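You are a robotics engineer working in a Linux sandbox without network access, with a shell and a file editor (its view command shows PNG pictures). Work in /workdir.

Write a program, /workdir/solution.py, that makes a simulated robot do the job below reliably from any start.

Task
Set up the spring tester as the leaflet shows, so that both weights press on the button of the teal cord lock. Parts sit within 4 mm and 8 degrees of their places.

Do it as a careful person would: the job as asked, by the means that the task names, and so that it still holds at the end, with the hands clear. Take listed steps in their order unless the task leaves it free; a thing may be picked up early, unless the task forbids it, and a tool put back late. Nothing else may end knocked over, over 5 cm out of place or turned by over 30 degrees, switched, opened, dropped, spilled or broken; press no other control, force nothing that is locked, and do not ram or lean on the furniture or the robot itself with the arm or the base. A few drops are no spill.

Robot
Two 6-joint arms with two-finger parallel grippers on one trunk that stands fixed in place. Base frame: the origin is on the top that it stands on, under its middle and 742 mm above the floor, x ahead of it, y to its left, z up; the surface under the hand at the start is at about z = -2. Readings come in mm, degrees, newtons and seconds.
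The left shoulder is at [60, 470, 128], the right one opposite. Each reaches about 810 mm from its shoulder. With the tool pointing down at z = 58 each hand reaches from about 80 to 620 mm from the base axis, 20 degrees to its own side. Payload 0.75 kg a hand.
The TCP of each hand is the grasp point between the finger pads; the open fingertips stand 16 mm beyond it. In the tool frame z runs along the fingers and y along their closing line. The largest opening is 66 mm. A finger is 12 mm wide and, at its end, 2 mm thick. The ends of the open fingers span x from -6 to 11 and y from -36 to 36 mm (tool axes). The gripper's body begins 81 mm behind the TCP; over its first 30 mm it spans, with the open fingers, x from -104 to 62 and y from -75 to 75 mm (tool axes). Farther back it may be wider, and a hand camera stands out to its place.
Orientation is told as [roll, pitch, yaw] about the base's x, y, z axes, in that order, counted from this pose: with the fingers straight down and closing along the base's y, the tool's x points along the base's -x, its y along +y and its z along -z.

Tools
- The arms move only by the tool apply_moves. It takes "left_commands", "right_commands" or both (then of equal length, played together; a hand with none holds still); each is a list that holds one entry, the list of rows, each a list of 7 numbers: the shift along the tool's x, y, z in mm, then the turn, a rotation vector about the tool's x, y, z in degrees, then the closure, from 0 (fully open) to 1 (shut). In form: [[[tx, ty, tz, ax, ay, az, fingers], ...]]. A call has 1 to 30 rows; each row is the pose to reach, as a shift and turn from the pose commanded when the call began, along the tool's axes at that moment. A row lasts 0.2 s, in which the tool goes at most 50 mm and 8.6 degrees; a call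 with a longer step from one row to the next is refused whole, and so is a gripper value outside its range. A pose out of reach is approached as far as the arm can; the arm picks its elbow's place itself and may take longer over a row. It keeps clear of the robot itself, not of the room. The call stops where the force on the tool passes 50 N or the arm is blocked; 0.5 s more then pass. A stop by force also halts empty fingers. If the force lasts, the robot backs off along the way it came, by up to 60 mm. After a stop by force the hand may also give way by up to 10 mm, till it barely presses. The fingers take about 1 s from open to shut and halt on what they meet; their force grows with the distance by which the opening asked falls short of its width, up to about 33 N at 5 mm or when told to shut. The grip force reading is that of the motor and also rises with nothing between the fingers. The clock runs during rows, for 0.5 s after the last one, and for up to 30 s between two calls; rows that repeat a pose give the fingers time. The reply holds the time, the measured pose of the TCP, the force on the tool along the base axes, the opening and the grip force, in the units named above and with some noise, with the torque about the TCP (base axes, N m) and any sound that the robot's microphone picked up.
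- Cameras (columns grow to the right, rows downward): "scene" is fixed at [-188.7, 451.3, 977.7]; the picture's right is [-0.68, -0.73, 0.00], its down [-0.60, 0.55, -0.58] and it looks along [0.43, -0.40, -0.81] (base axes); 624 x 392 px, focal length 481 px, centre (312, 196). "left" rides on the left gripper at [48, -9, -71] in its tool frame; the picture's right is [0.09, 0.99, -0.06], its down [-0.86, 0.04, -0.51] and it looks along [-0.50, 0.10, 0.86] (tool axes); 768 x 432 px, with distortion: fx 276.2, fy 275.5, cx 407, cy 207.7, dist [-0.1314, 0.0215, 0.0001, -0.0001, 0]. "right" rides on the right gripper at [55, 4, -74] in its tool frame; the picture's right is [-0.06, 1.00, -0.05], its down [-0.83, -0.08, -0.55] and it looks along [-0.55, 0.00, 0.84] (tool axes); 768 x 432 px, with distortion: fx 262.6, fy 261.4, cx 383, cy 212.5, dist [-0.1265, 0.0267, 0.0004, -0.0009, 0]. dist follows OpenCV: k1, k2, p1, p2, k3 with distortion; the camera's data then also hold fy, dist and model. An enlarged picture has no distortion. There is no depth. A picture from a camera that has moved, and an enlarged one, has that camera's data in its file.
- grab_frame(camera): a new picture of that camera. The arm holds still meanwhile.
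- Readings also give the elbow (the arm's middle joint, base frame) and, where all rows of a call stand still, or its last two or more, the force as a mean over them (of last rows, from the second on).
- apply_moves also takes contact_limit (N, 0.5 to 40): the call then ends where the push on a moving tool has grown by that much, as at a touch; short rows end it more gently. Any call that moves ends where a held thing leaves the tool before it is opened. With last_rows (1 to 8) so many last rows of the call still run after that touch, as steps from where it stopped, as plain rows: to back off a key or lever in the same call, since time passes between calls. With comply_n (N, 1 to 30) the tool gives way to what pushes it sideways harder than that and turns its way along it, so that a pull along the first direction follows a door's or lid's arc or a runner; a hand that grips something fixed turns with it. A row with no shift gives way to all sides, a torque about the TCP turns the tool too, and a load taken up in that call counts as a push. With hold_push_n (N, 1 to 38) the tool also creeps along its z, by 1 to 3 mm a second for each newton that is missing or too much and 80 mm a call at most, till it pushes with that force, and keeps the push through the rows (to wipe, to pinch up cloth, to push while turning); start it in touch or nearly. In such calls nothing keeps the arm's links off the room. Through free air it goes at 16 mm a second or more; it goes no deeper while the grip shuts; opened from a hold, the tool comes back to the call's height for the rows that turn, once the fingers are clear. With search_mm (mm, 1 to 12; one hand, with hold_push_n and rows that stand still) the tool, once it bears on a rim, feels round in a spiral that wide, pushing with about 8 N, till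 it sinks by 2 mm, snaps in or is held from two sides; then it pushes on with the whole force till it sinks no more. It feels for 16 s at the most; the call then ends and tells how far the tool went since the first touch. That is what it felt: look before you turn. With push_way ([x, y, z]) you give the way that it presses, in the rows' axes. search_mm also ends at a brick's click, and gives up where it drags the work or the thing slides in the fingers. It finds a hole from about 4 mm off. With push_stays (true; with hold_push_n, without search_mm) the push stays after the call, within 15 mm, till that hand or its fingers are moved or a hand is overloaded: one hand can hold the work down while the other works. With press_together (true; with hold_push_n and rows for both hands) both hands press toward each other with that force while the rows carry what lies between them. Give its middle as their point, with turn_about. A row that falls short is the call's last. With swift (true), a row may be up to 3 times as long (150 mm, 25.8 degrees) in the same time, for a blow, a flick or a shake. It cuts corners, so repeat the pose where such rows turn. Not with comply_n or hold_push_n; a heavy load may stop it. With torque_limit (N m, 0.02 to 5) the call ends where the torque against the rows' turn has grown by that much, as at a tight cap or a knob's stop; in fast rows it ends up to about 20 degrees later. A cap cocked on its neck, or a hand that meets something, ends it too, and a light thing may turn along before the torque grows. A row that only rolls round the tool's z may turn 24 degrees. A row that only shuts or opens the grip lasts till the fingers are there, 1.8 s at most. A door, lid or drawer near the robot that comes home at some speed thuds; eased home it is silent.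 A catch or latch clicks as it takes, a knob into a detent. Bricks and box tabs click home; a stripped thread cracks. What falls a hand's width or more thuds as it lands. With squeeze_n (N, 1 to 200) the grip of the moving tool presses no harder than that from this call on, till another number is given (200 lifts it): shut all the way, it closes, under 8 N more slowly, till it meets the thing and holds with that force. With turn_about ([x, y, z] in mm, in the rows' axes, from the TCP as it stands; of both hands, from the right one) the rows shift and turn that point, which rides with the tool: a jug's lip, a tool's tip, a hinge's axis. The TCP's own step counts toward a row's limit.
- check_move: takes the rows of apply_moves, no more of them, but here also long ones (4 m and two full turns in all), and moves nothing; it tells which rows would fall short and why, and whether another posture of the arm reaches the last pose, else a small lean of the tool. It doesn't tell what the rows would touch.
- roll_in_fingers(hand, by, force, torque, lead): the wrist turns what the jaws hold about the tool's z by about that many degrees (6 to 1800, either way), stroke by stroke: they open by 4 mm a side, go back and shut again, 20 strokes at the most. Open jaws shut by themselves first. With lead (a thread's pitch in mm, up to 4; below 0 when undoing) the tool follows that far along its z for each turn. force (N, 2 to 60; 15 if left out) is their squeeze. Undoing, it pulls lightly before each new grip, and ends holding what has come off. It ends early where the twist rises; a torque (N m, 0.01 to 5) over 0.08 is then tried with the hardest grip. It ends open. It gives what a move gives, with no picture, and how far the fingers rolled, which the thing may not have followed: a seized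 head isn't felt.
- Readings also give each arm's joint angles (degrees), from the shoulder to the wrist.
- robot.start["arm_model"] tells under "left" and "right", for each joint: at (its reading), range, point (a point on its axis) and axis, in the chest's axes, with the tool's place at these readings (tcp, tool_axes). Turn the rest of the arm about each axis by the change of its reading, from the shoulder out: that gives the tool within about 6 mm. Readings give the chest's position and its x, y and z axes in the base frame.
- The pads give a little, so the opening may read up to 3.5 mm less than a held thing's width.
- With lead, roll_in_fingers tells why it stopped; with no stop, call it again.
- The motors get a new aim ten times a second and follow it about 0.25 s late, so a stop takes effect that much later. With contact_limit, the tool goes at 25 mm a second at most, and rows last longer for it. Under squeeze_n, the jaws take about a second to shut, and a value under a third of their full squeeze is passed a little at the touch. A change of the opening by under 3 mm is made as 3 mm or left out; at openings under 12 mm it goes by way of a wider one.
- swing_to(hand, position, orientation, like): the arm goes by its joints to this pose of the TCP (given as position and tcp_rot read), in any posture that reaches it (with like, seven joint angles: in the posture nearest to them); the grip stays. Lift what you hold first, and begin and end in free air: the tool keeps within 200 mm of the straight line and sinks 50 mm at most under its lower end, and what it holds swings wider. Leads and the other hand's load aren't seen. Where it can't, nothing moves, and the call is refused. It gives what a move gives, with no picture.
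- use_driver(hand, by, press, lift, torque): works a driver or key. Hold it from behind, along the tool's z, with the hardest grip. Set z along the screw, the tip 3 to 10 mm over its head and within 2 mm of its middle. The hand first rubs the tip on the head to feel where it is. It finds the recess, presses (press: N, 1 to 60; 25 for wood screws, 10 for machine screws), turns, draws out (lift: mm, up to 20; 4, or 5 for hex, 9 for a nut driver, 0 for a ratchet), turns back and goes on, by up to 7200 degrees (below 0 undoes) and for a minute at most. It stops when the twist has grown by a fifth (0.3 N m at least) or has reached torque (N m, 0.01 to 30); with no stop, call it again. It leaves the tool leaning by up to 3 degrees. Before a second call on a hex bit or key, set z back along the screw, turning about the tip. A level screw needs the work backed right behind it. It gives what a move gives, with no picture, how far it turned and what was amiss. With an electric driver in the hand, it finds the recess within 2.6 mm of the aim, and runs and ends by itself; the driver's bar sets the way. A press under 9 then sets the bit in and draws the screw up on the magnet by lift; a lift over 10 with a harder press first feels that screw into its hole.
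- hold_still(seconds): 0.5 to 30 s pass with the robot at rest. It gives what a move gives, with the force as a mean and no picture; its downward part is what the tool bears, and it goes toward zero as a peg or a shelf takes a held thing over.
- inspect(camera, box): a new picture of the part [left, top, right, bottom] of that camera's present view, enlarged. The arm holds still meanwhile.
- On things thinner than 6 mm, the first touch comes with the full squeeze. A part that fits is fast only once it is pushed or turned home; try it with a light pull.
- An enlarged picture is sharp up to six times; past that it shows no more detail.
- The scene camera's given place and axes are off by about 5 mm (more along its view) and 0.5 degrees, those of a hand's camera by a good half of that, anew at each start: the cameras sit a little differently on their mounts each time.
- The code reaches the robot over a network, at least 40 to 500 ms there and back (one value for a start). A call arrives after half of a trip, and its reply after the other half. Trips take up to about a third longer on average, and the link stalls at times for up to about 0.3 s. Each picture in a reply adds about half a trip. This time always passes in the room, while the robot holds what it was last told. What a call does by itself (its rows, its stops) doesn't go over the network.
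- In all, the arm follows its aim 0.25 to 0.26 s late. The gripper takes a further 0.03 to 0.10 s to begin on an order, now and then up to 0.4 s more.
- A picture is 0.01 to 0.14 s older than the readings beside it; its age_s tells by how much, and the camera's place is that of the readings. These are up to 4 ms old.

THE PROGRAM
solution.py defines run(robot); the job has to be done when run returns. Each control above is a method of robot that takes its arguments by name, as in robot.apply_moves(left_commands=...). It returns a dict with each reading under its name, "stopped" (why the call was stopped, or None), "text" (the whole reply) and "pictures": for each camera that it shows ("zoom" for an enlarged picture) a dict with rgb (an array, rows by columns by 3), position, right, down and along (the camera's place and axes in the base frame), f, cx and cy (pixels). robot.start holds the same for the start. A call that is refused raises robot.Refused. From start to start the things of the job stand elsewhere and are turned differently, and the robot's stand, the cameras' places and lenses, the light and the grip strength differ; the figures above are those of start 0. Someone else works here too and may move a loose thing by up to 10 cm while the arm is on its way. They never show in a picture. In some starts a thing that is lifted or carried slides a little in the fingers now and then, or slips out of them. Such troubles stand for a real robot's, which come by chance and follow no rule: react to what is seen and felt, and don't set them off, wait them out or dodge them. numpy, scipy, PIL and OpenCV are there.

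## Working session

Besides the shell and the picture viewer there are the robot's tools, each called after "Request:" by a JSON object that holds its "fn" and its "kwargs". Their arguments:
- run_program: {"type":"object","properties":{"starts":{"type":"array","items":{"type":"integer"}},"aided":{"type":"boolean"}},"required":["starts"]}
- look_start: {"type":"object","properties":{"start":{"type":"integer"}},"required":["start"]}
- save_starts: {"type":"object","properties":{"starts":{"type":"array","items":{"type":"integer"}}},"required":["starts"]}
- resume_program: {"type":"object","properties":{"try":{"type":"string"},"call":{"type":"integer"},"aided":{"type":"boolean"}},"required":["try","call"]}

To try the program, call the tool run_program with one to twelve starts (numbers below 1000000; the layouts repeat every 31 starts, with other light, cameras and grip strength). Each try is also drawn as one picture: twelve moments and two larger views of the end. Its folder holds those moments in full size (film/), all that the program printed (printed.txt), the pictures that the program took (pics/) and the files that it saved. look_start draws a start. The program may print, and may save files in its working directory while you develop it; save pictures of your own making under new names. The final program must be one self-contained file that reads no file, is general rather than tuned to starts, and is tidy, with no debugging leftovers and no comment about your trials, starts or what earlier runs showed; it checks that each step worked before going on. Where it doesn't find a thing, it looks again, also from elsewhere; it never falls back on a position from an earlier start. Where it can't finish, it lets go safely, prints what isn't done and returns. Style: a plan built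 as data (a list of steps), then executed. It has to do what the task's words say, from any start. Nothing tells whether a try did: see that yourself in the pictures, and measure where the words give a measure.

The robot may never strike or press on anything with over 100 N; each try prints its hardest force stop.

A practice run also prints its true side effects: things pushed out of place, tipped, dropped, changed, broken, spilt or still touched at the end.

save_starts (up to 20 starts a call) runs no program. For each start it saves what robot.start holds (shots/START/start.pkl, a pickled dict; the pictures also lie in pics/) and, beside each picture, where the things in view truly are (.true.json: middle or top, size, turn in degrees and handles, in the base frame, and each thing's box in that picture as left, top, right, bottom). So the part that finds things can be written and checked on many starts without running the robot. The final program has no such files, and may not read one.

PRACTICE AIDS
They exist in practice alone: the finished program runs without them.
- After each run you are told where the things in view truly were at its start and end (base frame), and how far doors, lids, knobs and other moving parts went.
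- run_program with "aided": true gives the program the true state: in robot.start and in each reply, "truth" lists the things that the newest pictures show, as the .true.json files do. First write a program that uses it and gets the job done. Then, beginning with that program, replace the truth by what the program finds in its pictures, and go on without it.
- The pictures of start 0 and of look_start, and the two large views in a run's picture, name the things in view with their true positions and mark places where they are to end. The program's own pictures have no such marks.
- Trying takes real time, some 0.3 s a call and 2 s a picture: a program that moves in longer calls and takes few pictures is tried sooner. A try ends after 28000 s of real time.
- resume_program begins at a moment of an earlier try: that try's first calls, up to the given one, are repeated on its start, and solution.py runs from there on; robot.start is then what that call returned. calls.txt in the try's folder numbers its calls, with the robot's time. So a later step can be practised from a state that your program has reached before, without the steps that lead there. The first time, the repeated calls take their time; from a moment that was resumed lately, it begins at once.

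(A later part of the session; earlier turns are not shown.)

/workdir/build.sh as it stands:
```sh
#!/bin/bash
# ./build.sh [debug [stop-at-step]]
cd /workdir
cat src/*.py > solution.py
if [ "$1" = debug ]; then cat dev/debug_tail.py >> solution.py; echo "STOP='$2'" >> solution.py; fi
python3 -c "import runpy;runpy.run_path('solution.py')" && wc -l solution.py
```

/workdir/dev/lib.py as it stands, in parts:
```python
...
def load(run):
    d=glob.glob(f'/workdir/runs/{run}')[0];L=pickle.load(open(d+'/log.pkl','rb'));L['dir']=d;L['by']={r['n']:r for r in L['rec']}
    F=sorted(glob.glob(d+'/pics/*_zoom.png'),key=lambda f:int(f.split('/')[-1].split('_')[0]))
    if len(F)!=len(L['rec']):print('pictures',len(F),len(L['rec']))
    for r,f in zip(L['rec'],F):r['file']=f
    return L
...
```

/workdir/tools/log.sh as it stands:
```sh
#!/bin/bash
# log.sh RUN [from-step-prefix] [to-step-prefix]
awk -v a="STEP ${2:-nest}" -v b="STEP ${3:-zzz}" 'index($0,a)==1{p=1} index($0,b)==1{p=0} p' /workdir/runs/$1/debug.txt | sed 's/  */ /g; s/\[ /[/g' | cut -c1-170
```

Request:
{"fn": "run_program", "kwargs": {"starts": [130,131,132,133,134,135,136,137,138,139,140,141]}}

```text
start 130: the program ran to its end; ended at 1038 s after 542 calls; force stops 0; side effects: none; picture: runs/031_start130/film.png
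truly, at the start (base frame, mm): tester base middle [138.0, -10.0, 6.0], turned -155.0 degrees; brass nest middle [279.0, -241.0, 5.0], turned -163.0 degrees; cord lock middle [284.0, -55.0, 17.0], turned -26.0 degrees; tester post middle [276.0, 226.0, 39.0], turned -20.0 degrees; tester post middle [323.0, 244.0, 39.0], turned -53.0 degrees; guide bridge middle [282.0, 1.0, 4.0], turned 102.0 degrees; push rod middle [70.0, 116.0, 43.0], turned 176.0 degrees; ring weight middle [405.0, -150.0, 6.0], turned -164.0 degrees; ring weight middle [366.0, 45.0, 6.0], turned 79.0 degrees; teal lock button middle [284.0, -44.0, 17.0], slid to -0.0 (shut 0.0, open 4.0); tester rack middle [314.0, 196.0, 8.0], turned -70.0 degrees; leaflet middle [555.0, 71.0, 130.0], turned -83.0 degrees
truly, at the end (base frame, mm): tester base middle [138.0, -10.0, 6.0], turned -155.0 degrees; brass nest middle [139.0, -10.0, 17.0], turned -123.0 degrees; cord lock middle [139.0, -10.0, 25.0], turned 13.0 degrees; tester post middle [100.0, -28.0, 35.0], turned -15.0 degrees; tester post middle [176.0, 8.0, 35.0], turned -92.0 degrees; guide bridge middle [139.0, -10.0, 62.0], turned 25.0 degrees; push rod middle [139.0, -11.0, 84.0], turned -118.0 degrees; ring weight middle [139.0, -11.0, 107.0], turned -124.0 degrees; ring weight middle [138.0, -11.0, 88.0], turned 55.0 degrees; large lock barrel middle [274.0, -464.0, 23.0], turned -89.0 degrees; large lock barrel middle [252.0, -433.0, 23.0], turned -29.0 degrees; large lock barrel middle [297.0, -494.0, 23.0], turned -44.0 degrees; barrel rack middle [274.0, -464.0, 6.0], turned -54.0 degrees; leaflet middle [533.0, -575.0, 130.0], turned -86.0 degrees; tester rack middle [314.0, 197.0, 8.0], turned -69.0 degrees
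truly, parts that move: teal lock button slides from 0 (shut) to 4 (open) mm: -0 at the start, -0 to 1.2 on the way, 1.2 at the end
The spring tester is set up.

start 131: the program ran to its end; ended at 893 s after 513 calls; force stops 0; side effects: none; picture: runs/031_start131/film.png
truly, at the start (base frame, mm): tester base middle [204.0, -109.0, 5.0], turned 78.0 degrees; brass nest middle [69.0, -153.0, 4.0], turned -78.0 degrees; cord lock middle [253.0, -177.0, 2.0], turned 149.0 degrees; tester post middle [155.0, 224.0, 38.0], turned 45.0 degrees; tester post middle [201.0, 243.0, 38.0], turned 177.0 degrees; guide bridge middle [231.0, 72.0, 3.0], turned 176.0 degrees; push rod middle [321.0, -71.0, 42.0], turned -3.0 degrees; ring weight middle [342.0, -177.0, 5.0], turned -23.0 degrees; ring weight middle [245.0, -274.0, 5.0], turned -108.0 degrees; leaflet middle [497.0, 111.0, 129.0], turned -98.0 degrees; large lock barrel middle [200.0, -389.0, 22.0], turned -63.0 degrees; tester rack middle [194.0, 194.0, 7.0], turned -68.0 degrees; large lock barrel middle [201.0, -427.0, 22.0], turned -123.0 degrees; teal lock button middle [263.0, -183.0, 2.0], slid to -0.0 (shut 0.0, open 4.0); barrel rack middle [201.0, -427.0, 5.0], turned -88.0 degrees; large lock barrel middle [203.0, -464.0, 22.0], turned -78.0 degrees
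truly, at the end (base frame, mm): tester base middle [204.0, -109.0, 5.0], turned 78.0 degrees; brass nest middle [204.0, -110.0, 16.0], turned -90.0 degrees; cord lock middle [205.0, -110.0, 24.0], turned -177.0 degrees; tester post middle [213.0, -68.0, 34.0], turned 87.0 degrees; tester post middle [196.0, -151.0, 34.0], turned -158.0 degrees; guide bridge middle [204.0, -110.0, 61.0], turned -102.0 degrees; push rod middle [203.0, -110.0, 83.0], turned 15.0 degrees; ring weight middle [202.0, -111.0, 105.0], turned -6.0 degrees; ring weight middle [203.0, -110.0, 87.0], turned -87.0 degrees; large lock barrel middle [201.0, -427.0, 22.0], turned -123.0 degrees; large lock barrel middle [200.0, -389.0, 22.0], turned -63.0 degrees; large lock barrel middle [203.0, -464.0, 22.0], turned -78.0 degrees; barrel rack middle [201.0, -427.0, 5.0], turned -88.0 degrees; leaflet middle [494.0, -677.0, 129.0], turned -88.0 degrees; tester rack middle [194.0, 194.0, 7.0], turned -67.0 degrees; leaflet middle [497.0, 111.0, 129.0], turned -98.0 degrees
truly, parts that move: teal lock button slides from 0 (shut) to 4 (open) mm: -0 at the start, -0 to 1.2 on the way, 1.2 at the end
The spring tester is set up.

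start 132: the program ran to its end; ended at 1341 s after 579 calls; force stops 0; side effects: none; picture: runs/031_start132/film.png
truly, at the start (base frame, mm): tester base middle [229.0, 55.0, 5.0], turned -141.0 degrees; brass nest middle [330.0, 150.0, 4.0], turned 39.0 degrees; cord lock middle [91.0, 258.0, 1.0], turned -89.0 degrees; tester post middle [153.0, 240.0, 38.0], turned 155.0 degrees; tester post middle [201.0, 254.0, 38.0], turned -140.0 degrees; guide bridge middle [321.0, -65.0, 3.0], turned 29.0 degrees; push rod middle [291.0, 257.0, 41.0], turned -158.0 degrees; ring weight middle [326.0, -165.0, 5.0], turned -127.0 degrees; ring weight middle [206.0, -213.0, 5.0], turned -89.0 degrees; large lock barrel middle [334.0, -328.0, 21.0], turned -18.0 degrees; leaflet middle [614.0, -492.0, 128.0], turned -98.0 degrees; large lock barrel middle [300.0, -310.0, 21.0], turned -63.0 degrees; barrel rack middle [300.0, -310.0, 5.0], turned -28.0 degrees; large lock barrel middle [267.0, -292.0, 21.0], turned -3.0 degrees; leaflet middle [477.0, 259.0, 128.0], turned -71.0 degrees; button rack middle [372.0, -708.0, 5.0], turned -79.0 degrees
truly, at the end (base frame, mm): tester base middle [229.0, 55.0, 5.0], turned -141.0 degrees; brass nest middle [229.0, 56.0, 16.0], turned 24.0 degrees; cord lock middle [229.0, 56.0, 23.0], turned 158.0 degrees; tester post middle [196.0, 29.0, 34.0], turned 162.0 degrees; tester post middle [262.0, 81.0, 34.0], turned -163.0 degrees; guide bridge middle [229.0, 55.0, 61.0], turned 39.0 degrees; push rod middle [229.0, 54.0, 82.0], turned 170.0 degrees; ring weight middle [228.0, 53.0, 87.0], turned -96.0 degrees; ring weight middle [228.0, 52.0, 105.0], turned -79.0 degrees; large lock barrel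 middle [334.0, -328.0, 21.0], turned -18.0 degrees; large lock barrel middle [300.0, -310.0, 21.0], turned -63.0 degrees; leaflet middle [477.0, 259.0, 128.0], turned -71.0 degrees; large lock barrel middle [267.0, -292.0, 21.0], turned -3.0 degrees; barrel rack middle [300.0, -310.0, 5.0], turned -28.0 degrees; leaflet middle [614.0, -492.0, 128.0], turned -98.0 degrees; tester rack middle [189.0, 207.0, 7.0], turned -73.0 degrees
truly, parts that move: teal lock button slides from 0 (shut) to 4 (open) mm: -0 at the start, -0 to 1.2 on the way, 1.2 at the end
first post into the base: the fingers do not hold the post
The spring tester is set up.

start 133: the program ran to its end; ended at 1134 s after 577 calls; force stops 0; side effects: none; picture: runs/031_start133/film.png
truly, at the start (base frame, mm): tester base middle [254.0, -49.0, 6.0], turned -156.0 degrees; brass nest middle [125.0, -118.0, 5.0], turned 117.0 degrees; cord lock middle [375.0, -88.0, 2.0], turned 43.0 degrees; tester post middle [174.0, 247.0, 39.0], turned 41.0 degrees; tester post middle [224.0, 246.0, 39.0], turned 47.0 degrees; guide bridge middle [401.0, -150.0, 4.0], turned -7.0 degrees; push rod middle [412.0, 27.0, 42.0], turned 161.0 degrees; ring weight middle [316.0, -242.0, 6.0], turned 9.0 degrees; ring weight middle [378.0, -322.0, 6.0], turned 82.0 degrees; teal lock button middle [367.0, -96.0, 2.0], slid to -0.0 (shut 0.0, open 4.0); leaflet middle [568.0, 66.0, 129.0], turned -90.0 degrees; tester rack middle [198.0, 205.0, 8.0], turned -92.0 degrees; large lock barrel middle [283.0, -479.0, 22.0], turned -83.0 degrees; large lock barrel middle [272.0, -515.0, 22.0], turned -143.0 degrees; barrel rack middle [272.0, -515.0, 6.0], turned -108.0 degrees; large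 lock barrel middle [260.0, -551.0, 22.0], turned -98.0 degrees
truly, at the end (base frame, mm): tester base middle [255.0, -49.0, 6.0], turned -155.0 degrees; brass nest middle [254.0, -49.0, 17.0], turned 105.0 degrees; cord lock middle [254.0, -49.0, 24.0], turned -66.0 degrees; tester post middle [216.0, -67.0, 35.0], turned 126.0 degrees; tester post middle [293.0, -32.0, 35.0], turned 43.0 degrees; guide bridge middle [254.0, -50.0, 62.0], turned 25.0 degrees; push rod middle [254.0, -50.0, 83.0], turned 145.0 degrees; ring weight middle [253.0, -51.0, 106.0], turned 66.0 degrees; ring weight middle [253.0, -51.0, 88.0], turned 126.0 degrees; large lock barrel middle [283.0, -479.0, 22.0], turned -83.0 degrees; large lock barrel middle [272.0, -515.0, 22.0], turned -143.0 degrees; large lock barrel middle [260.0, -551.0, 22.0], turned -98.0 degrees; barrel rack middle [272.0, -515.0, 6.0], turned -108.0 degrees; tester rack middle [197.0, 205.0, 8.0], turned -91.0 degrees
truly, parts that move: teal lock button slides from 0 (shut) to 4 (open) mm: -0 at the start, -0 to 1.3 on the way, 1.3 at the end
bridge onto the posts: the right arm stopped: stopped in row 8 (right hand): the held thing left the tool; the commanded pose is now the measured one
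second weight onto the rod: the right arm stopped: stopped in row 8 (right hand): the held thing left the tool; the commanded pose is now the measured one
The spring tester is set up.

start 134: the program ran to its end; ended at 950 s after 545 calls; force stops 0; side effects: none; picture: runs/031_start134/film.png
truly, at the start (base frame, mm): tester base middle [310.0, 131.0, 6.0], turned -113.0 degrees; brass nest middle [129.0, 80.0, 5.0], turned -144.0 degrees; cord lock middle [411.0, 33.0, 2.0], turned 45.0 degrees; tester post middle [175.0, 297.0, 39.0], turned 25.0 degrees; tester post middle [210.0, 334.0, 39.0], turned 78.0 degrees; guide bridge middle [309.0, -41.0, 4.0], turned 76.0 degrees; push rod middle [233.0, -72.0, 42.0], turned -47.0 degrees; ring weight middle [403.0, -110.0, 6.0], turned -79.0 degrees; ring weight middle [47.0, -108.0, 6.0], turned 32.0 degrees; teal lock button middle [403.0, 25.0, 2.0], slid to -0.0 (shut 0.0, open 4.0); tester rack middle [223.0, 286.0, 8.0], turned -43.0 degrees; leaflet middle [589.0, 133.0, 129.0], turned -93.0 degrees; barrel rack middle [206.0, -398.0, 6.0], turned -34.0 degrees
truly, at the end (base frame, mm): tester base middle [309.0, 132.0, 6.0], turned -113.0 degrees; brass nest middle [309.0, 132.0, 17.0], turned -104.0 degrees; cord lock middle [309.0, 132.0, 24.0], turned 22.0 degrees; tester post middle [293.0, 93.0, 35.0], turned 135.0 degrees; tester post middle [326.0, 170.0, 35.0], turned 143.0 degrees; guide bridge middle [309.0, 132.0, 62.0], turned 67.0 degrees; push rod middle [310.0, 132.0, 83.0], turned -21.0 degrees; ring weight middle [311.0, 132.0, 106.0], turned -56.0 degrees; ring weight middle [311.0, 131.0, 88.0], turned 109.0 degrees; large lock barrel middle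 [238.0, -419.0, 22.0], turned -24.0 degrees; large lock barrel middle [206.0, -398.0, 22.0], turned -69.0 degrees; barrel rack middle [206.0, -398.0, 6.0], turned -34.0 degrees; leaflet middle [505.0, -569.0, 129.0], turned -45.0 degrees; tester rack middle [223.0, 287.0, 8.0], turned -43.0 degrees; teal lock button middle [309.0, 132.0, 34.0], slid to 1.2 (shut 0.0, open 4.0); button rack middle [249.0, -723.0, 6.0], turned -94.0 degrees
truly, parts that move: teal lock button slides from 0 (shut) to 4 (open) mm: -0 at the start, -0 to 1.2 on the way, 1.2 at the end
The spring tester is set up.

start 135: the program ran to its end; ended at 895 s after 499 calls; force stops 0; side effects: none; picture: runs/031_start135/film.png
truly, at the start (base frame, mm): tester base middle [261.0, -78.0, 7.0], turned 70.0 degrees; brass nest middle [124.0, -80.0, 6.0], turned -99.0 degrees; cord lock middle [319.0, -101.0, 4.0], turned -170.0 degrees; tester post middle [321.0, 200.0, 40.0], turned -147.0 degrees; tester post middle [370.0, 192.0, 40.0], turned 98.0 degrees; guide bridge middle [279.0, -243.0, 5.0], turned -159.0 degrees; push rod middle [212.0, 175.0, 44.0], turned -166.0 degrees; ring weight middle [62.0, -263.0, 8.0], turned -146.0 degrees; ring weight middle [168.0, -219.0, 8.0], turned 101.0 degrees; tester rack middle [338.0, 155.0, 9.0], turned -100.0 degrees; teal lock button middle [330.0, -99.0, 4.0], slid to -0.0 (shut 0.0, open 4.0); leaflet middle [560.0, -102.0, 131.0], turned -98.0 degrees; large lock barrel middle [259.0, -438.0, 24.0], turned -73.0 degrees; large lock barrel middle [254.0, -476.0, 24.0], turned -133.0 degrees; barrel rack middle [254.0, -476.0, 7.0], turned -98.0 degrees; large lock barrel middle [249.0, -513.0, 24.0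], turned -88.0 degrees
truly, at the end (base frame, mm): tester base middle [261.0, -78.0, 7.0], turned 70.0 degrees; brass nest middle [261.0, -78.0, 18.0], turned -117.0 degrees; cord lock middle [261.0, -78.0, 26.0], turned 72.0 degrees; tester post middle [275.0, -38.0, 36.0], turned -171.0 degrees; tester post middle [247.0, -117.0, 36.0], turned 62.0 degrees; guide bridge middle [262.0, -78.0, 63.0], turned -110.0 degrees; push rod middle [262.0, -78.0, 85.0], turned -169.0 degrees; ring weight middle [263.0, -78.0, 108.0], turned -158.0 degrees; ring weight middle [263.0, -78.0, 89.0], turned 97.0 degrees; large lock barrel middle [259.0, -438.0, 24.0], turned -73.0 degrees; large lock barrel middle [254.0, -476.0, 24.0], turned -133.0 degrees; large lock barrel middle [249.0, -513.0, 24.0], turned -88.0 degrees; barrel rack middle [254.0, -476.0, 7.0], turned -98.0 degrees; tester rack middle [337.0, 155.0, 9.0], turned -100.0 degrees; leaflet middle [473.0, -726.0, 131.0], turned -113.0 degrees
truly, parts that move: teal lock button slides from 0 (shut) to 4 (open) mm: -0 at the start, -0 to 1.2 on the way, 1.2 at the end
The spring tester is set up.

start 136: the program ran to its end; ended at 967 s after 527 calls; force stops 0; side effects: none; picture: runs/031_start136/film.png
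truly, at the start (base frame, mm): tester base middle [258.0, 35.0, 1.0], turned 80.0 degrees; brass nest middle [66.0, -221.0, 0.0], turned 26.0 degrees; cord lock middle [262.0, -120.0, -3.0], turned 176.0 degrees; tester post middle [290.0, 274.0, 34.0], turned 64.0 degrees; tester post middle [338.0, 259.0, 34.0], turned 105.0 degrees; guide bridge middle [298.0, -134.0, -1.0], turned 55.0 degrees; push rod middle [61.0, 207.0, 37.0], turned 70.0 degrees; ring weight middle [81.0, 130.0, 1.0], turned -50.0 degrees; ring weight middle [358.0, 34.0, 1.0], turned -14.0 degrees; teal lock button middle [273.0, -121.0, -3.0], slid to -0.0 (shut 0.0, open 4.0); tester rack middle [302.0, 226.0, 3.0], turned -107.0 degrees; leaflet middle [539.0, 18.0, 124.0], turned -83.0 degrees; large lock barrel middle [297.0, -348.0, 17.0], turned -49.0 degrees; large lock barrel middle [307.0, -385.0, 17.0], turned -109.0 degrees; barrel rack middle [307.0, -385.0, 1.0], turned -74.0 degrees; large lock barrel middle [317.0, -421.0, 17.0], turned -64.0 degrees
truly, at the end (base frame, mm): tester base middle [258.0, 35.0, 1.0], turned 80.0 degrees; brass nest middle [258.0, 35.0, 12.0], turned 1.0 degrees; cord lock middle [258.0, 35.0, 19.0], turned 45.0 degrees; tester post middle [265.0, 76.0, 30.0], turned 41.0 degrees; tester post middle [250.0, -7.0, 30.0], turned 75.0 degrees; guide bridge middle [257.0, 35.0, 57.0], turned 80.0 degrees; push rod middle [257.0, 35.0, 78.0], turned 87.0 degrees; ring weight middle [257.0, 35.0, 101.0], turned -31.0 degrees; ring weight middle [257.0, 34.0, 83.0], turned -25.0 degrees; large lock barrel middle [317.0, -421.0, 17.0], turned -64.0 degrees; large lock barrel middle [307.0, -385.0, 17.0], turned -109.0 degrees; large lock barrel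 middle [297.0, -348.0, 17.0], turned -49.0 degrees; barrel rack middle [307.0, -385.0, 1.0], turned -74.0 degrees; leaflet middle [563.0, -546.0, 124.0], turned -122.0 degrees; tester rack middle [302.0, 226.0, 3.0], turned -107.0 degrees
truly, parts that move: teal lock button slides from 0 (shut) to 4 (open) mm: -0 at the start, -0 to 1.2 on the way, 1.2 at the end
The spring tester is set up.

start 137: the program ran to its end; ended at 1005 s after 529 calls; force stops 0; side effects: none; picture: runs/031_start137/film.png
truly, at the start (base frame, mm): tester base middle [288.0, 24.0, 5.0], turned -160.0 degrees; brass nest middle [99.0, -74.0, 4.0], turned -86.0 degrees; cord lock middle [114.0, 66.0, 1.0], turned 24.0 degrees; tester post middle [234.0, 191.0, 38.0], turned 89.0 degrees; tester post middle [280.0, 208.0, 38.0], turned 178.0 degrees; guide bridge middle [233.0, -125.0, 3.0], turned -162.0 degrees; push rod middle [221.0, 296.0, 41.0], turned -148.0 degrees; ring weight middle [77.0, -259.0, 5.0], turned 179.0 degrees; ring weight middle [335.0, -215.0, 5.0], turned 92.0 degrees; leaflet middle [502.0, 91.0, 128.0], turned -78.0 degrees; tester rack middle [272.0, 160.0, 7.0], turned -70.0 degrees; large lock barrel middle [246.0, -404.0, 21.0], turned -20.0 degrees
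truly, at the end (base frame, mm): tester base middle [288.0, 24.0, 5.0], turned -160.0 degrees; brass nest middle [287.0, 24.0, 16.0], turned -67.0 degrees; cord lock middle [287.0, 24.0, 23.0], turned -54.0 degrees; tester post middle [248.0, 9.0, 34.0], turned 74.0 degrees; tester post middle [327.0, 39.0, 34.0], turned 161.0 degrees; guide bridge middle [288.0, 24.0, 61.0], turned -160.0 degrees; push rod middle [288.0, 24.0, 82.0], turned -101.0 degrees; ring weight middle [289.0, 24.0, 105.0], turned -102.0 degrees; ring weight middle [289.0, 24.0, 87.0], turned 114.0 degrees; large lock barrel middle [299.0, -457.0, 21.0], turned -35.0 degrees; large lock barrel middle [272.0, -431.0, 21.0], turned -80.0 degrees; large lock barrel middle [246.0, -404.0, 21.0], turned -20.0 degrees; barrel rack middle [272.0, -431.0, 5.0], turned -45.0 degrees; leaflet middle [531.0, -606.0, 128.0], turned -109.0 degrees; tester rack middle [271.0, 160.0, 7.0], turned -70.0 degrees
truly, parts that move: teal lock button slides from 0 (shut) to 4 (open) mm: -0 at the start, -0 to 1.3 on the way, 1.3 at the end
The spring tester is set up.

start 138: the program ran to its end; ended at 848 s after 481 calls; force stops 0; side effects: none; picture: runs/031_start138/film.png
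truly, at the start (base frame, mm): tester base middle [142.0, 212.0, -1.0], turned 163.0 degrees; brass nest middle [58.0, 273.0, -2.0], turned 68.0 degrees; cord lock middle [154.0, 67.0, -5.0], turned 168.0 degrees; tester post middle [288.0, 412.0, 32.0], turned 129.0 degrees; tester post middle [337.0, 408.0, 32.0], turned 7.0 degrees; guide bridge middle [223.0, -118.0, -3.0], turned 154.0 degrees; push rod middle [281.0, 131.0, 36.0], turned 142.0 degrees; ring weight middle [312.0, 258.0, -1.0], turned 161.0 degrees; ring weight middle [281.0, 4.0, -1.0], turned 163.0 degrees; leaflet middle [375.0, -515.0, 123.0], turned -73.0 degrees; tester rack middle [309.0, 368.0, 1.0], turned -94.0 degrees
truly, at the end (base frame, mm): tester base middle [142.0, 212.0, -1.0], turned 163.0 degrees; brass nest middle [142.0, 212.0, 10.0], turned 82.0 degrees; cord lock middle [142.0, 212.0, 18.0], turned -1.0 degrees; tester post middle [102.0, 224.0, 28.0], turned -34.0 degrees; tester post middle [183.0, 200.0, 28.0], turned -36.0 degrees; guide bridge middle [143.0, 212.0, 55.0], turned -17.0 degrees; push rod middle [143.0, 213.0, 76.0], turned 52.0 degrees; ring weight middle [143.0, 214.0, 81.0], turned 160.0 degrees; ring weight middle [143.0, 214.0, 99.0], turned 161.0 degrees; leaflet middle [375.0, -515.0, 123.0], turned -73.0 degrees; tester rack middle [309.0, 368.0, 1.0], turned -94.0 degrees; large lock barrel middle [136.0, -278.0, 16.0], turned -92.0 degrees; barrel rack middle [119.0, -312.0, -1.0], turned -117.0 degrees; teal lock button middle [142.0, 212.0, 28.0], slid to 1.2 (shut 0.0, open 4.0)
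truly, parts that move: teal lock button slides from 0 (shut) to 4 (open) mm: -0 at the start, -0 to 1.2 on the way, 1.2 at the end
The spring tester is set up.

start 139: the program ran to its end; ended at 1311 s after 609 calls; force stops 0; side effects: none; picture: runs/031_start139/film.png
truly, at the start (base frame, mm): tester base middle [248.0, -41.0, 4.0], turned -13.0 degrees; brass nest middle [404.0, -42.0, 3.0], turned -7.0 degrees; cord lock middle [195.0, 252.0, 0.0], turned -51.0 degrees; tester post middle [301.0, 150.0, 37.0], turned -56.0 degrees; tester post middle [350.0, 138.0, 37.0], turned 105.0 degrees; guide bridge middle [191.0, -181.0, 2.0], turned -20.0 degrees; push rod middle [406.0, 66.0, 40.0], turned -11.0 degrees; ring weight middle [319.0, -227.0, 4.0], turned -95.0 degrees; ring weight middle [360.0, -154.0, 4.0], turned -53.0 degrees; tester rack middle [315.0, 103.0, 6.0], turned -104.0 degrees; teal lock button middle [188.0, 261.0, 0.0], slid to -0.0 (shut 0.0, open 4.0); leaflet middle [609.0, 54.0, 127.0], turned -91.0 degrees; large lock barrel middle [243.0, -395.0, 20.0], turned -94.0 degrees; large lock barrel middle [224.0, -428.0, 20.0], turned -154.0 degrees; barrel rack middle [224.0, -428.0, 4.0], turned -119.0 degrees; large lock barrel middle [206.0, -461.0, 20.0], turned -109.0 degrees
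truly, at the end (base frame, mm): tester base middle [248.0, -41.0, 4.0], turned -13.0 degrees; brass nest middle [248.0, -41.0, 15.0], turned -2.0 degrees; cord lock middle [248.0, -40.0, 22.0], turned 5.0 degrees; tester post middle [289.0, -50.0, 33.0], turned -69.0 degrees; tester post middle [207.0, -31.0, 33.0], turned 76.0 degrees; guide bridge middle [248.0, -41.0, 60.0], turned -13.0 degrees; push rod middle [248.0, -42.0, 81.0], turned -25.0 degrees; ring weight middle [248.0, -43.0, 86.0], turned -107.0 degrees; ring weight middle [248.0, -43.0, 104.0], turned -21.0 degrees; large lock barrel middle [243.0, -395.0, 20.0], turned -94.0 degrees; large lock barrel middle [224.0, -428.0, 20.0], turned -154.0 degrees; large lock barrel middle [206.0, -461.0, 20.0], turned -109.0 degrees; barrel rack middle [224.0, -428.0, 4.0], turned -119.0 degrees; leaflet middle [525.0, -680.0, 127.0], turned -93.0 degrees
truly, parts that move: teal lock button slides from 0 (shut) to 4 (open) mm: -0 at the start, -0 to 1.2 on the way, 1.2 at the end
bridge onto the posts: the right arm stopped: stopped in row 6 (right hand): the held thing left the tool; the commanded pose is now the measured one
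first weight onto the rod: the right arm stopped: stopped in row 9 (right hand): the held thing left the tool; the commanded pose is now the measured one
The spring tester is set up.

start 140: the program ran to its end; ended at 969 s after 521 calls; force stops 0; side effects: none; picture: runs/031_start140/film.png
truly, at the start (base frame, mm): tester base middle [183.0, 64.0, 2.0], turned -108.0 degrees; brass nest middle [288.0, 95.0, 1.0], turned 124.0 degrees; cord lock middle [215.0, -42.0, -1.0], turned -118.0 degrees; tester post middle [45.0, 274.0, 35.0], turned 90.0 degrees; tester post middle [91.0, 295.0, 35.0], turned -20.0 degrees; guide bridge middle [288.0, -121.0, 0.0], turned -66.0 degrees; push rod middle [297.0, 331.0, 39.0], turned 161.0 degrees; ring weight middle [320.0, 59.0, 2.0], turned -152.0 degrees; ring weight middle [174.0, -286.0, 2.0], turned -59.0 degrees; teal lock button middle [220.0, -32.0, -1.0], slid to -0.0 (shut 0.0, open 4.0); leaflet middle [496.0, 13.0, 126.0], turned -83.0 degrees; tester rack middle [86.0, 246.0, 4.0], turned -65.0 degrees
truly, at the end (base frame, mm): tester base middle [183.0, 64.0, 2.0], turned -108.0 degrees; brass nest middle [183.0, 65.0, 13.0], turned 120.0 degrees; cord lock middle [183.0, 65.0, 21.0], turned 42.0 degrees; tester post middle [196.0, 104.0, 31.0], turned 109.0 degrees; tester post middle [170.0, 24.0, 31.0], turned 102.0 degrees; guide bridge middle [183.0, 64.0, 58.0], turned -108.0 degrees; push rod middle [184.0, 64.0, 80.0], turned 112.0 degrees; ring weight middle [185.0, 63.0, 84.0], turned -159.0 degrees; ring weight middle [185.0, 64.0, 102.0], turned -153.0 degrees; large lock barrel middle [305.0, -439.0, 19.0], turned -95.0 degrees; large lock barrel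 middle [286.0, -406.0, 19.0], turned -35.0 degrees; large lock barrel middle [325.0, -472.0, 19.0], turned -50.0 degrees; barrel rack middle [305.0, -439.0, 2.0], turned -60.0 degrees; leaflet middle [552.0, -504.0, 126.0], turned -88.0 degrees; tester rack middle [85.0, 246.0, 4.0], turned -65.0 degrees
truly, parts that move: teal lock button slides from 0 (shut) to 4 (open) mm: -0 at the start, -0 to 1.3 on the way, 1.3 at the end
The spring tester is set up.

start 141: the program ran to its end; ended at 989 s after 570 calls; force stops 0; side effects: none; picture: runs/031_start141/film.png
truly, at the start (base frame, mm): tester base middle [198.0, -39.0, 3.0], turned 130.0 degrees; brass nest middle [303.0, 31.0, 2.0], turned -12.0 degrees; cord lock middle [415.0, 22.0, -1.0], turned -109.0 degrees; tester post middle [251.0, 181.0, 36.0], turned -6.0 degrees; tester post middle [300.0, 170.0, 36.0], turned -61.0 degrees; guide bridge middle [236.0, -430.0, 1.0], turned 10.0 degrees; push rod middle [229.0, 251.0, 40.0], turned -96.0 degrees; ring weight middle [298.0, -265.0, 3.0], turned -107.0 degrees; ring weight middle [251.0, -196.0, 3.0], turned 63.0 degrees; tester rack middle [267.0, 134.0, 5.0], turned -102.0 degrees; teal lock button middle [419.0, 32.0, -1.0], slid to -0.0 (shut 0.0, open 4.0); leaflet middle [558.0, -166.0, 127.0], turned -97.0 degrees
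truly, at the end (base frame, mm): tester base middle [198.0, -39.0, 3.0], turned 130.0 degrees; brass nest middle [198.0, -39.0, 14.0], turned -36.0 degrees; cord lock middle [198.0, -39.0, 22.0], turned 101.0 degrees; tester post middle [171.0, -7.0, 32.0], turned -29.0 degrees; tester post middle [225.0, -70.0, 32.0], turned -83.0 degrees; guide bridge middle [198.0, -39.0, 59.0], turned 131.0 degrees; push rod middle [198.0, -39.0, 80.0], turned -113.0 degrees; ring weight middle [198.0, -40.0, 85.0], turned -80.0 degrees; ring weight middle [198.0, -40.0, 103.0], turned 88.0 degrees; large lock barrel middle [191.0, -520.0, 20.0], turned -108.0 degrees; large lock barrel middle [165.0, -548.0, 20.0], turned -168.0 degrees; barrel rack middle [165.0, -548.0, 3.0], turned -133.0 degrees; leaflet middle [394.0, -727.0, 127.0], turned -79.0 degrees; leaflet middle [558.0, -166.0, 127.0], turned -97.0 degrees; tester rack middle [268.0, 134.0, 5.0], turned -102.0 degrees
truly, parts that move: teal lock button slides from 0 (shut) to 4 (open) mm: -0 at the start, -0 to 1.2 on the way, 1.2 at the end
The spring tester is set up.
```

```bash
cd /workdir && tools/log.sh 031_start132 "first post" "second post" | grep -v -E "^ examine [0-9]+ \w+ (-|0\.[0-3])" | head -32; cat tools/verdict.py; python3 tools/verdict.py 018 027 028 029 | grep -o -E "weight [0-9]+/(99|100|101)" | cut -d/ -f1 | sort | uniq -c
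```

```text
STEP first post into the base call 302 t 802.2 cpu 212
 plan post left 0.8 lean -8.0 [-64. -85. 120. -8. 63. -6.] None 1.4 s
 plan post left 0.5 lean -0.0 [-54. -89. 123. -7. 56. -12.] None 1.3 s
 go 303 right [320. -423. 330.] [10. -93. 75. -3. 110. 8.] off [0.6 -0. -0.2]
 go 305 left [202. 259. 105.] [-54. -94. 118. -7. 65. -12.] off [0.5 -0. 0. ]
 sight 307 post True 0.72 [0.8 -0.04 -0.67 -0.03 0.09 0.01] at [200.1 261.4 38.6] z[0.01 -0. 1. ]
 sight 308 rack True 0.87 [-2.6 -0.63 1.29 0.18 0.87 -0.05] at [188.7 213.7 7. ] z[0.01 -0. 1. ]
 plan post left 0.5 lean -8.0 [-64. -85. 120. -8. 63. -6.] None 1.2 s
 plan post left 0.2 lean -0.0 [-54. -89. 123. -7. 56. -11.] None 1.3 s
 settle 0 [-0.37 0.01 0.69] [-0.08 -0.27 -0.05]
 line 309 [0.5 -0.16 0.55] [-0.1, 0.8, -2.1]
 settle 0 [0.5 -0.16 0.55] [-0.1 -0.11 -0.1 ]
 TROUBLE 312 the fingers do not hold the post
 SEEK post
 go 316 left [255. 246. 277.] [-48. -84. 76. -5. 108. 11.] off [0.2 -0.2 0.4]
 examine 319 rack 0.86 at [188. 213.6 6.3] z[0.03 0.01 1. ]
 examine 324 post 0.77 at [199.7 261. 39.9] z[0.01 0. 1. ]
 examine 325 post 0.78 at [152.5 246.4 40.2] z[0.01 0. 1. ]
 examine 328 post 0.73 at [152.7 246.6 40.8] z[0.01 0. 1. ]
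 examine 329 post 0.73 at [199.7 261.1 39.9] z[0.01 0. 1. ]
 plan post left 0.8 lean -7.0 [-69. -86. 121. -3. 62. 31.] None 1.3 s
 plan post left 0.6 lean 0.0 [-54. -89. 123. -7. 56. 33.] None 1.3 s
 go 331 left [200. 258. 106.] [-54. -93. 118. -7. 65. 33.] off [1.8 -2.1 0.8]
 sight 333 post True 0.76 [-0.09 0.27 -1.55 -0. -0.2 0.01] at [199.6 261.3 38.4] z[0. 0. 1.]
 sight 334 rack True 0.87 [0.36 0.23 0.4 0.53 -0.85 0.04] at [188.4 213.8 6.8] z[0.01 0. 1. ]
 plan post left 0.6 lean -7.0 [-69. -86. 121. -3. 62. 31.] None 1.3 s
 plan post left 0.4 lean 0.0 [-54. -89. 124. -7. 55. 33.] None 1.3 s
 settle 2 [-0.68 -0.3 0.75] [0.23 -0.09 -0.19]
 line 337 [1.63 -0.41 0.34] [2.7, -2.0, -1.6]
 settle 1 [0.4 0.41 -0.08] [-0.09 -0.15 0.25]
 grip 343 4 0.68 [-0.34 0.53 0.17 -0.1 0.26 -0.01] 12.5 at [200. 262.2 82. ] z[-0. 0. 1.]
 go 344 left [261. 86. 82.] [-60. -61. 82. -7. 68. 34.] off [0.9 -0. 0.5]
# last true places seen in an aided debug run -> does the tester stand right?
import sys,glob,pickle,numpy as np
for pat in sys.argv[1:]:
  for d in sorted(glob.glob(f'/workdir/runs/{pat}*'),key=lambda d:int(d.split('start')[1])):
    L=pickle.load(open(d+'/log.pkl','rb'));t=(L['rec'] or [{'truth':0}])[-1]['truth'] or []
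    b=[x for x in t if x['name']=='tester base']
    if not b:print(d.split('/')[-1],'no base');continue
    b=np.array(b[0]['centre'])
    print(d.split('/')[-1],*[f"{x['name'].split()[-1]} {np.hypot(*(x['centre']-b)[:2]):.0f}/{(x['centre']-b)[2]:.0f}"+(f" ={x['now']}" if 'now' in x else '') for x in t if np.hypot(*(x['centre']-b)[:2])<70 and 'base' not in x['name']])
      2 weight 0
      6 weight 1
     18 weight 2
      5 weight 3
```

```bash
cd /workdir && python3 - <<'E'
import glob,re,collections,numpy as np
np.set_printoptions(suppress=True,precision=1)
O=collections.defaultdict(list)
for d in glob.glob('runs/0[123]*'):
    try:ls=open(d+'/debug.txt').read().split('\n')
    except: continue
    step=''
    for l in ls:
        if l.startswith('STEP'):step=[w for w in l.split() if w in('nest','lock','post','bridge','rod','weight')][:1]
        m=re.match(r'\s+grip \d+ \d+ \S+ \[.*?\] (\S+) at',l)
        if m and step:O[step[0]].append(float(m[1]))
for k,v in O.items():
    v=np.array(v);print(k,len(v),sorted(collections.Counter(np.round(v*2)/2).items()).__repr__().replace('np.float64',''))
E
sed -n 309,317p runs/031_start132/calls.txt; python3 - <<'E'
import pickle,numpy as np
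np.set_printoptions(suppress=True,precision=1,linewidth=200)
L=pickle.load(open('/workdir/runs/031_start132/log.pkl','rb'))
for m in L['mot']:
  if 303<m['n']<316 or 336<m['n']<343:
    print(m['n'],m['side'],'q0',m['q0'],'q1',m['q1'],m['f'],len(m['aims']))
print([(r['n'],r['opening']) for r in L['rec'] if 300<r['n']<345])
E
sed -n 338,344p /workdir/runs/031_start132/calls.txt
```

```text
nest 362 [((22.5), 186), ((23.0), 176)]
lock 598 [((9.5), 70), ((10.0), 519), ((10.5), 9)]
post 678 [((12.5), 430), ((13.0), 246), ((58.0), 2)]
bridge 617 [((21.0), 38), ((21.5), 551), ((22.0), 19), ((22.5), 3), ((23.0), 6)]
rod 406 [((9.0), 1), ((9.5), 302), ((10.0), 103)]
weight 590 [((42.0), 73), ((42.5), 111), ((43.0), 185), ((43.5), 218), ((44.0), 3)]
309 828.7 s apply_moves
310 831.1 s apply_moves
311 832.7 s apply_moves
312 835.9 s apply_moves
313 837.6 s apply_moves
314 840.6 s apply_moves
315 842.5 s apply_moves
316 845.5 s apply_moves
317 847.0 s hold_still
304 left q0 [ -8.4 -94.5  75.4  -6.4 109.1  -9.1] q1 [ -8.3 -94.4  75.2  -6.5 109.3  -9. ] [-0.5, 0.0, -1.8] 3
305 left q0 [ -8.3 -94.4  75.2  -6.5 109.3  -9. ] q1 [-53.9 -93.6 118.5  -6.7  65.1 -11.7] [0.0, -0.1, 0.5] 18
309 left q0 [-53.9 -93.6 118.5  -6.7  65.1 -11.7] q1 [-53.7 -88.7 123.2  -6.9  55.6 -11.2] [-0.1, 0.8, -2.1] 10
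310 left q0 [-53.7 -88.7 123.2  -6.9  55.6 -11.2] q1 [-53.7 -88.7 123.2  -6.7  55.5 -11.3] [1.6, -1.0, 0.5] 7
311 left q0 [-53.7 -88.7 123.2  -6.7  55.5 -11.3] q1 [-53.7 -88.6 123.2  -6.7  55.5 -11.2] [-0.4, 2.4, 1.0] 3
312 left q0 [-53.7 -88.6 123.2  -6.7  55.5 -11.2] q1 [-53.6 -93.3 118.   -6.6  65.2 -11.4] [-0.9, -0.5, -1.0] 11
313 left q0 [-53.6 -93.3 118.   -6.6  65.2 -11.4] q1 [-53.6 -93.3 118.   -6.5  65.2 -11.5] [-1.1, 1.9, -1.1] 3
314 left q0 [-53.6 -93.3 118.   -6.5  65.2 -11.5] q1 [-53.5 -96.2 112.2  -6.4  73.8 -11.5] [0.2, -1.4, -0.2] 10
315 left q0 [-53.5 -96.2 112.2  -6.4  73.8 -11.5] q1 [-53.5 -96.1 112.1  -6.4  73.9 -11.5] [-3.1, 2.9, -3.6] 3
337 left q0 [-54.7 -93.6 118.5  -6.6  65.3  32.4] q1 [-54.3 -88.6 123.2  -6.6  55.4  32.3] [2.7, -2.0, -1.6] 10
338 left q0 [-54.3 -88.6 123.2  -6.6  55.4  32.3] q1 [-54.4 -88.9 123.6  -6.7  55.2  32.5] [-2.7, 3.3, -0.3] 3
339 left q0 [-54.4 -88.9 123.6  -6.7  55.2  32.5] q1 [-54.3 -89.  123.6  -6.6  55.2  32.2] [-0.7, 2.0, 0.3] 7
340 left q0 [-54.3 -89.  123.6  -6.6  55.2  32.2] q1 [-54.3 -88.9 123.6  -6.6  55.1  32.2] [-1.0, 2.3, 0.2] 3
341 left q0 [-54.3 -88.9 123.6  -6.6  55.1  32.2] q1 [-54.3 -94.2 119.1  -6.5  64.6  31.8] [-1.6, 4.5, -1.4] 11
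[(301, 20.9), (302, 20.9), (307, 23.8), (308, 23.8), (318, 66.1), (319, 66.1), (320, 66.1), (321, 66.1), (322, 66.1), (323, 66.1), (324, 66.1), (325, 66.1), (326, 66.1), (327, 66.1), (328, 66.1), (329, 66.1), (333, 23.5), (334, 23.5), (343, 12.5)]
338 885.5 s apply_moves
339 887.9 s apply_moves
340 889.5 s apply_moves
341 892.7 s apply_moves
342 894.2 s hold_still
343 894.7 s inspect
344 899.6 s apply_moves
```

```bash
cd /workdir && ./build.sh && grep -n -i -E "truth|debug|FAULT\b|pickle|open\(|dev only" solution.py; awk 'length>120' solution.py | wc -l; head -20 solution.py; tail -45 solution.py; md5sum solution.py
```

```text
1446 solution.py
1131:        return max((sighting for sighting in sightings if sighting.score > 0.55), key=score_of, default=None)
1390:            pose, cost = min(options, key=lambda option: option[1], default=(None, np.inf))
0
"""Sets up the spring tester: nest, cord lock, two posts, bridge, push rod and two weights.

The steps are listed in PLAN, at the end of this file. The arms' readings are first corrected against
the tester's base; parts are then found by fitting their edges to the hand cameras' pictures, and each
is measured on the table, in the fingers and in its seat.

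Units are mm, degrees and newtons. A pose is a 4 x 4 matrix in the base frame.
"""
import itertools
from collections import defaultdict, namedtuple
from dataclasses import dataclass, replace
from functools import cached_property

import cv2
import numpy as np
from scipy.optimize import least_squares
from scipy.spatial import ConvexHull
from scipy.spatial.transform import Rotation

# ---------------------------------------------------------------- geometry
        if failures % 3 == 0:
            self.set_aside()


Step = namedtuple("Step", "name action details", defaults=[()])
PLAN = [
    Step("raise both hands", Job.park_both),
    Step("measure the arms against the base", Job.calibrate),
    Step("find the parts", Job.survey),
    Step("nest into the base's pocket", Job.fit, (NEST, 0, 12, 6)),
    Step("cord lock into the nest, button up", Job.fit, (LOCK, 0, 20, 8)),
    Step("first post into the base", Job.fit, (POST, -42, 8.5, 9.5)),
    Step("second post into the base", Job.fit, (POST, 42, 8.5, 9.5)),
    Step("bridge onto the posts", Job.fit, (BRIDGE, 0, 58, 9.5)),
    Step("push rod through the bridge", Job.fit, (ROD, 0, 43.5, 28.5)),
    Step("first weight onto the rod", Job.fit, (WEIGHT, 0, 41, 50)),
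    Step("second weight onto the rod", Job.fit, (WEIGHT, 0, 59, 32)),
    Step("check the tester from the side", Job.check_tester),
    Step("take both hands away", Job.park_both),
]


def attempt(job, step, tries=7):
    """Does a step, recovering and trying again where it fails, and tells whether it worked."""
    job.world.shunned.clear()
    for number in range(tries):
        try:
            if number:
                job.recover(number)
            step.action(job, *step.details)
            return True
        except (Trouble, job.robot.Refused) as trouble:
            print(f"{step.name}: {trouble}")
    return False


def run(robot):
    job = Job(robot)
    for number, step in enumerate(PLAN):
        if not attempt(job, step):
            attempt(job, Step("lay the part down", Job.set_aside), 2)
            attempt(job, PLAN[-1], 2)
            print("Not done: " + "; ".join(step.name for step in PLAN[number:]))
            return
    print("The spring tester is set up.")
3e1ceb8e123c05d9d0f3a8594a6eb909  solution.py
```

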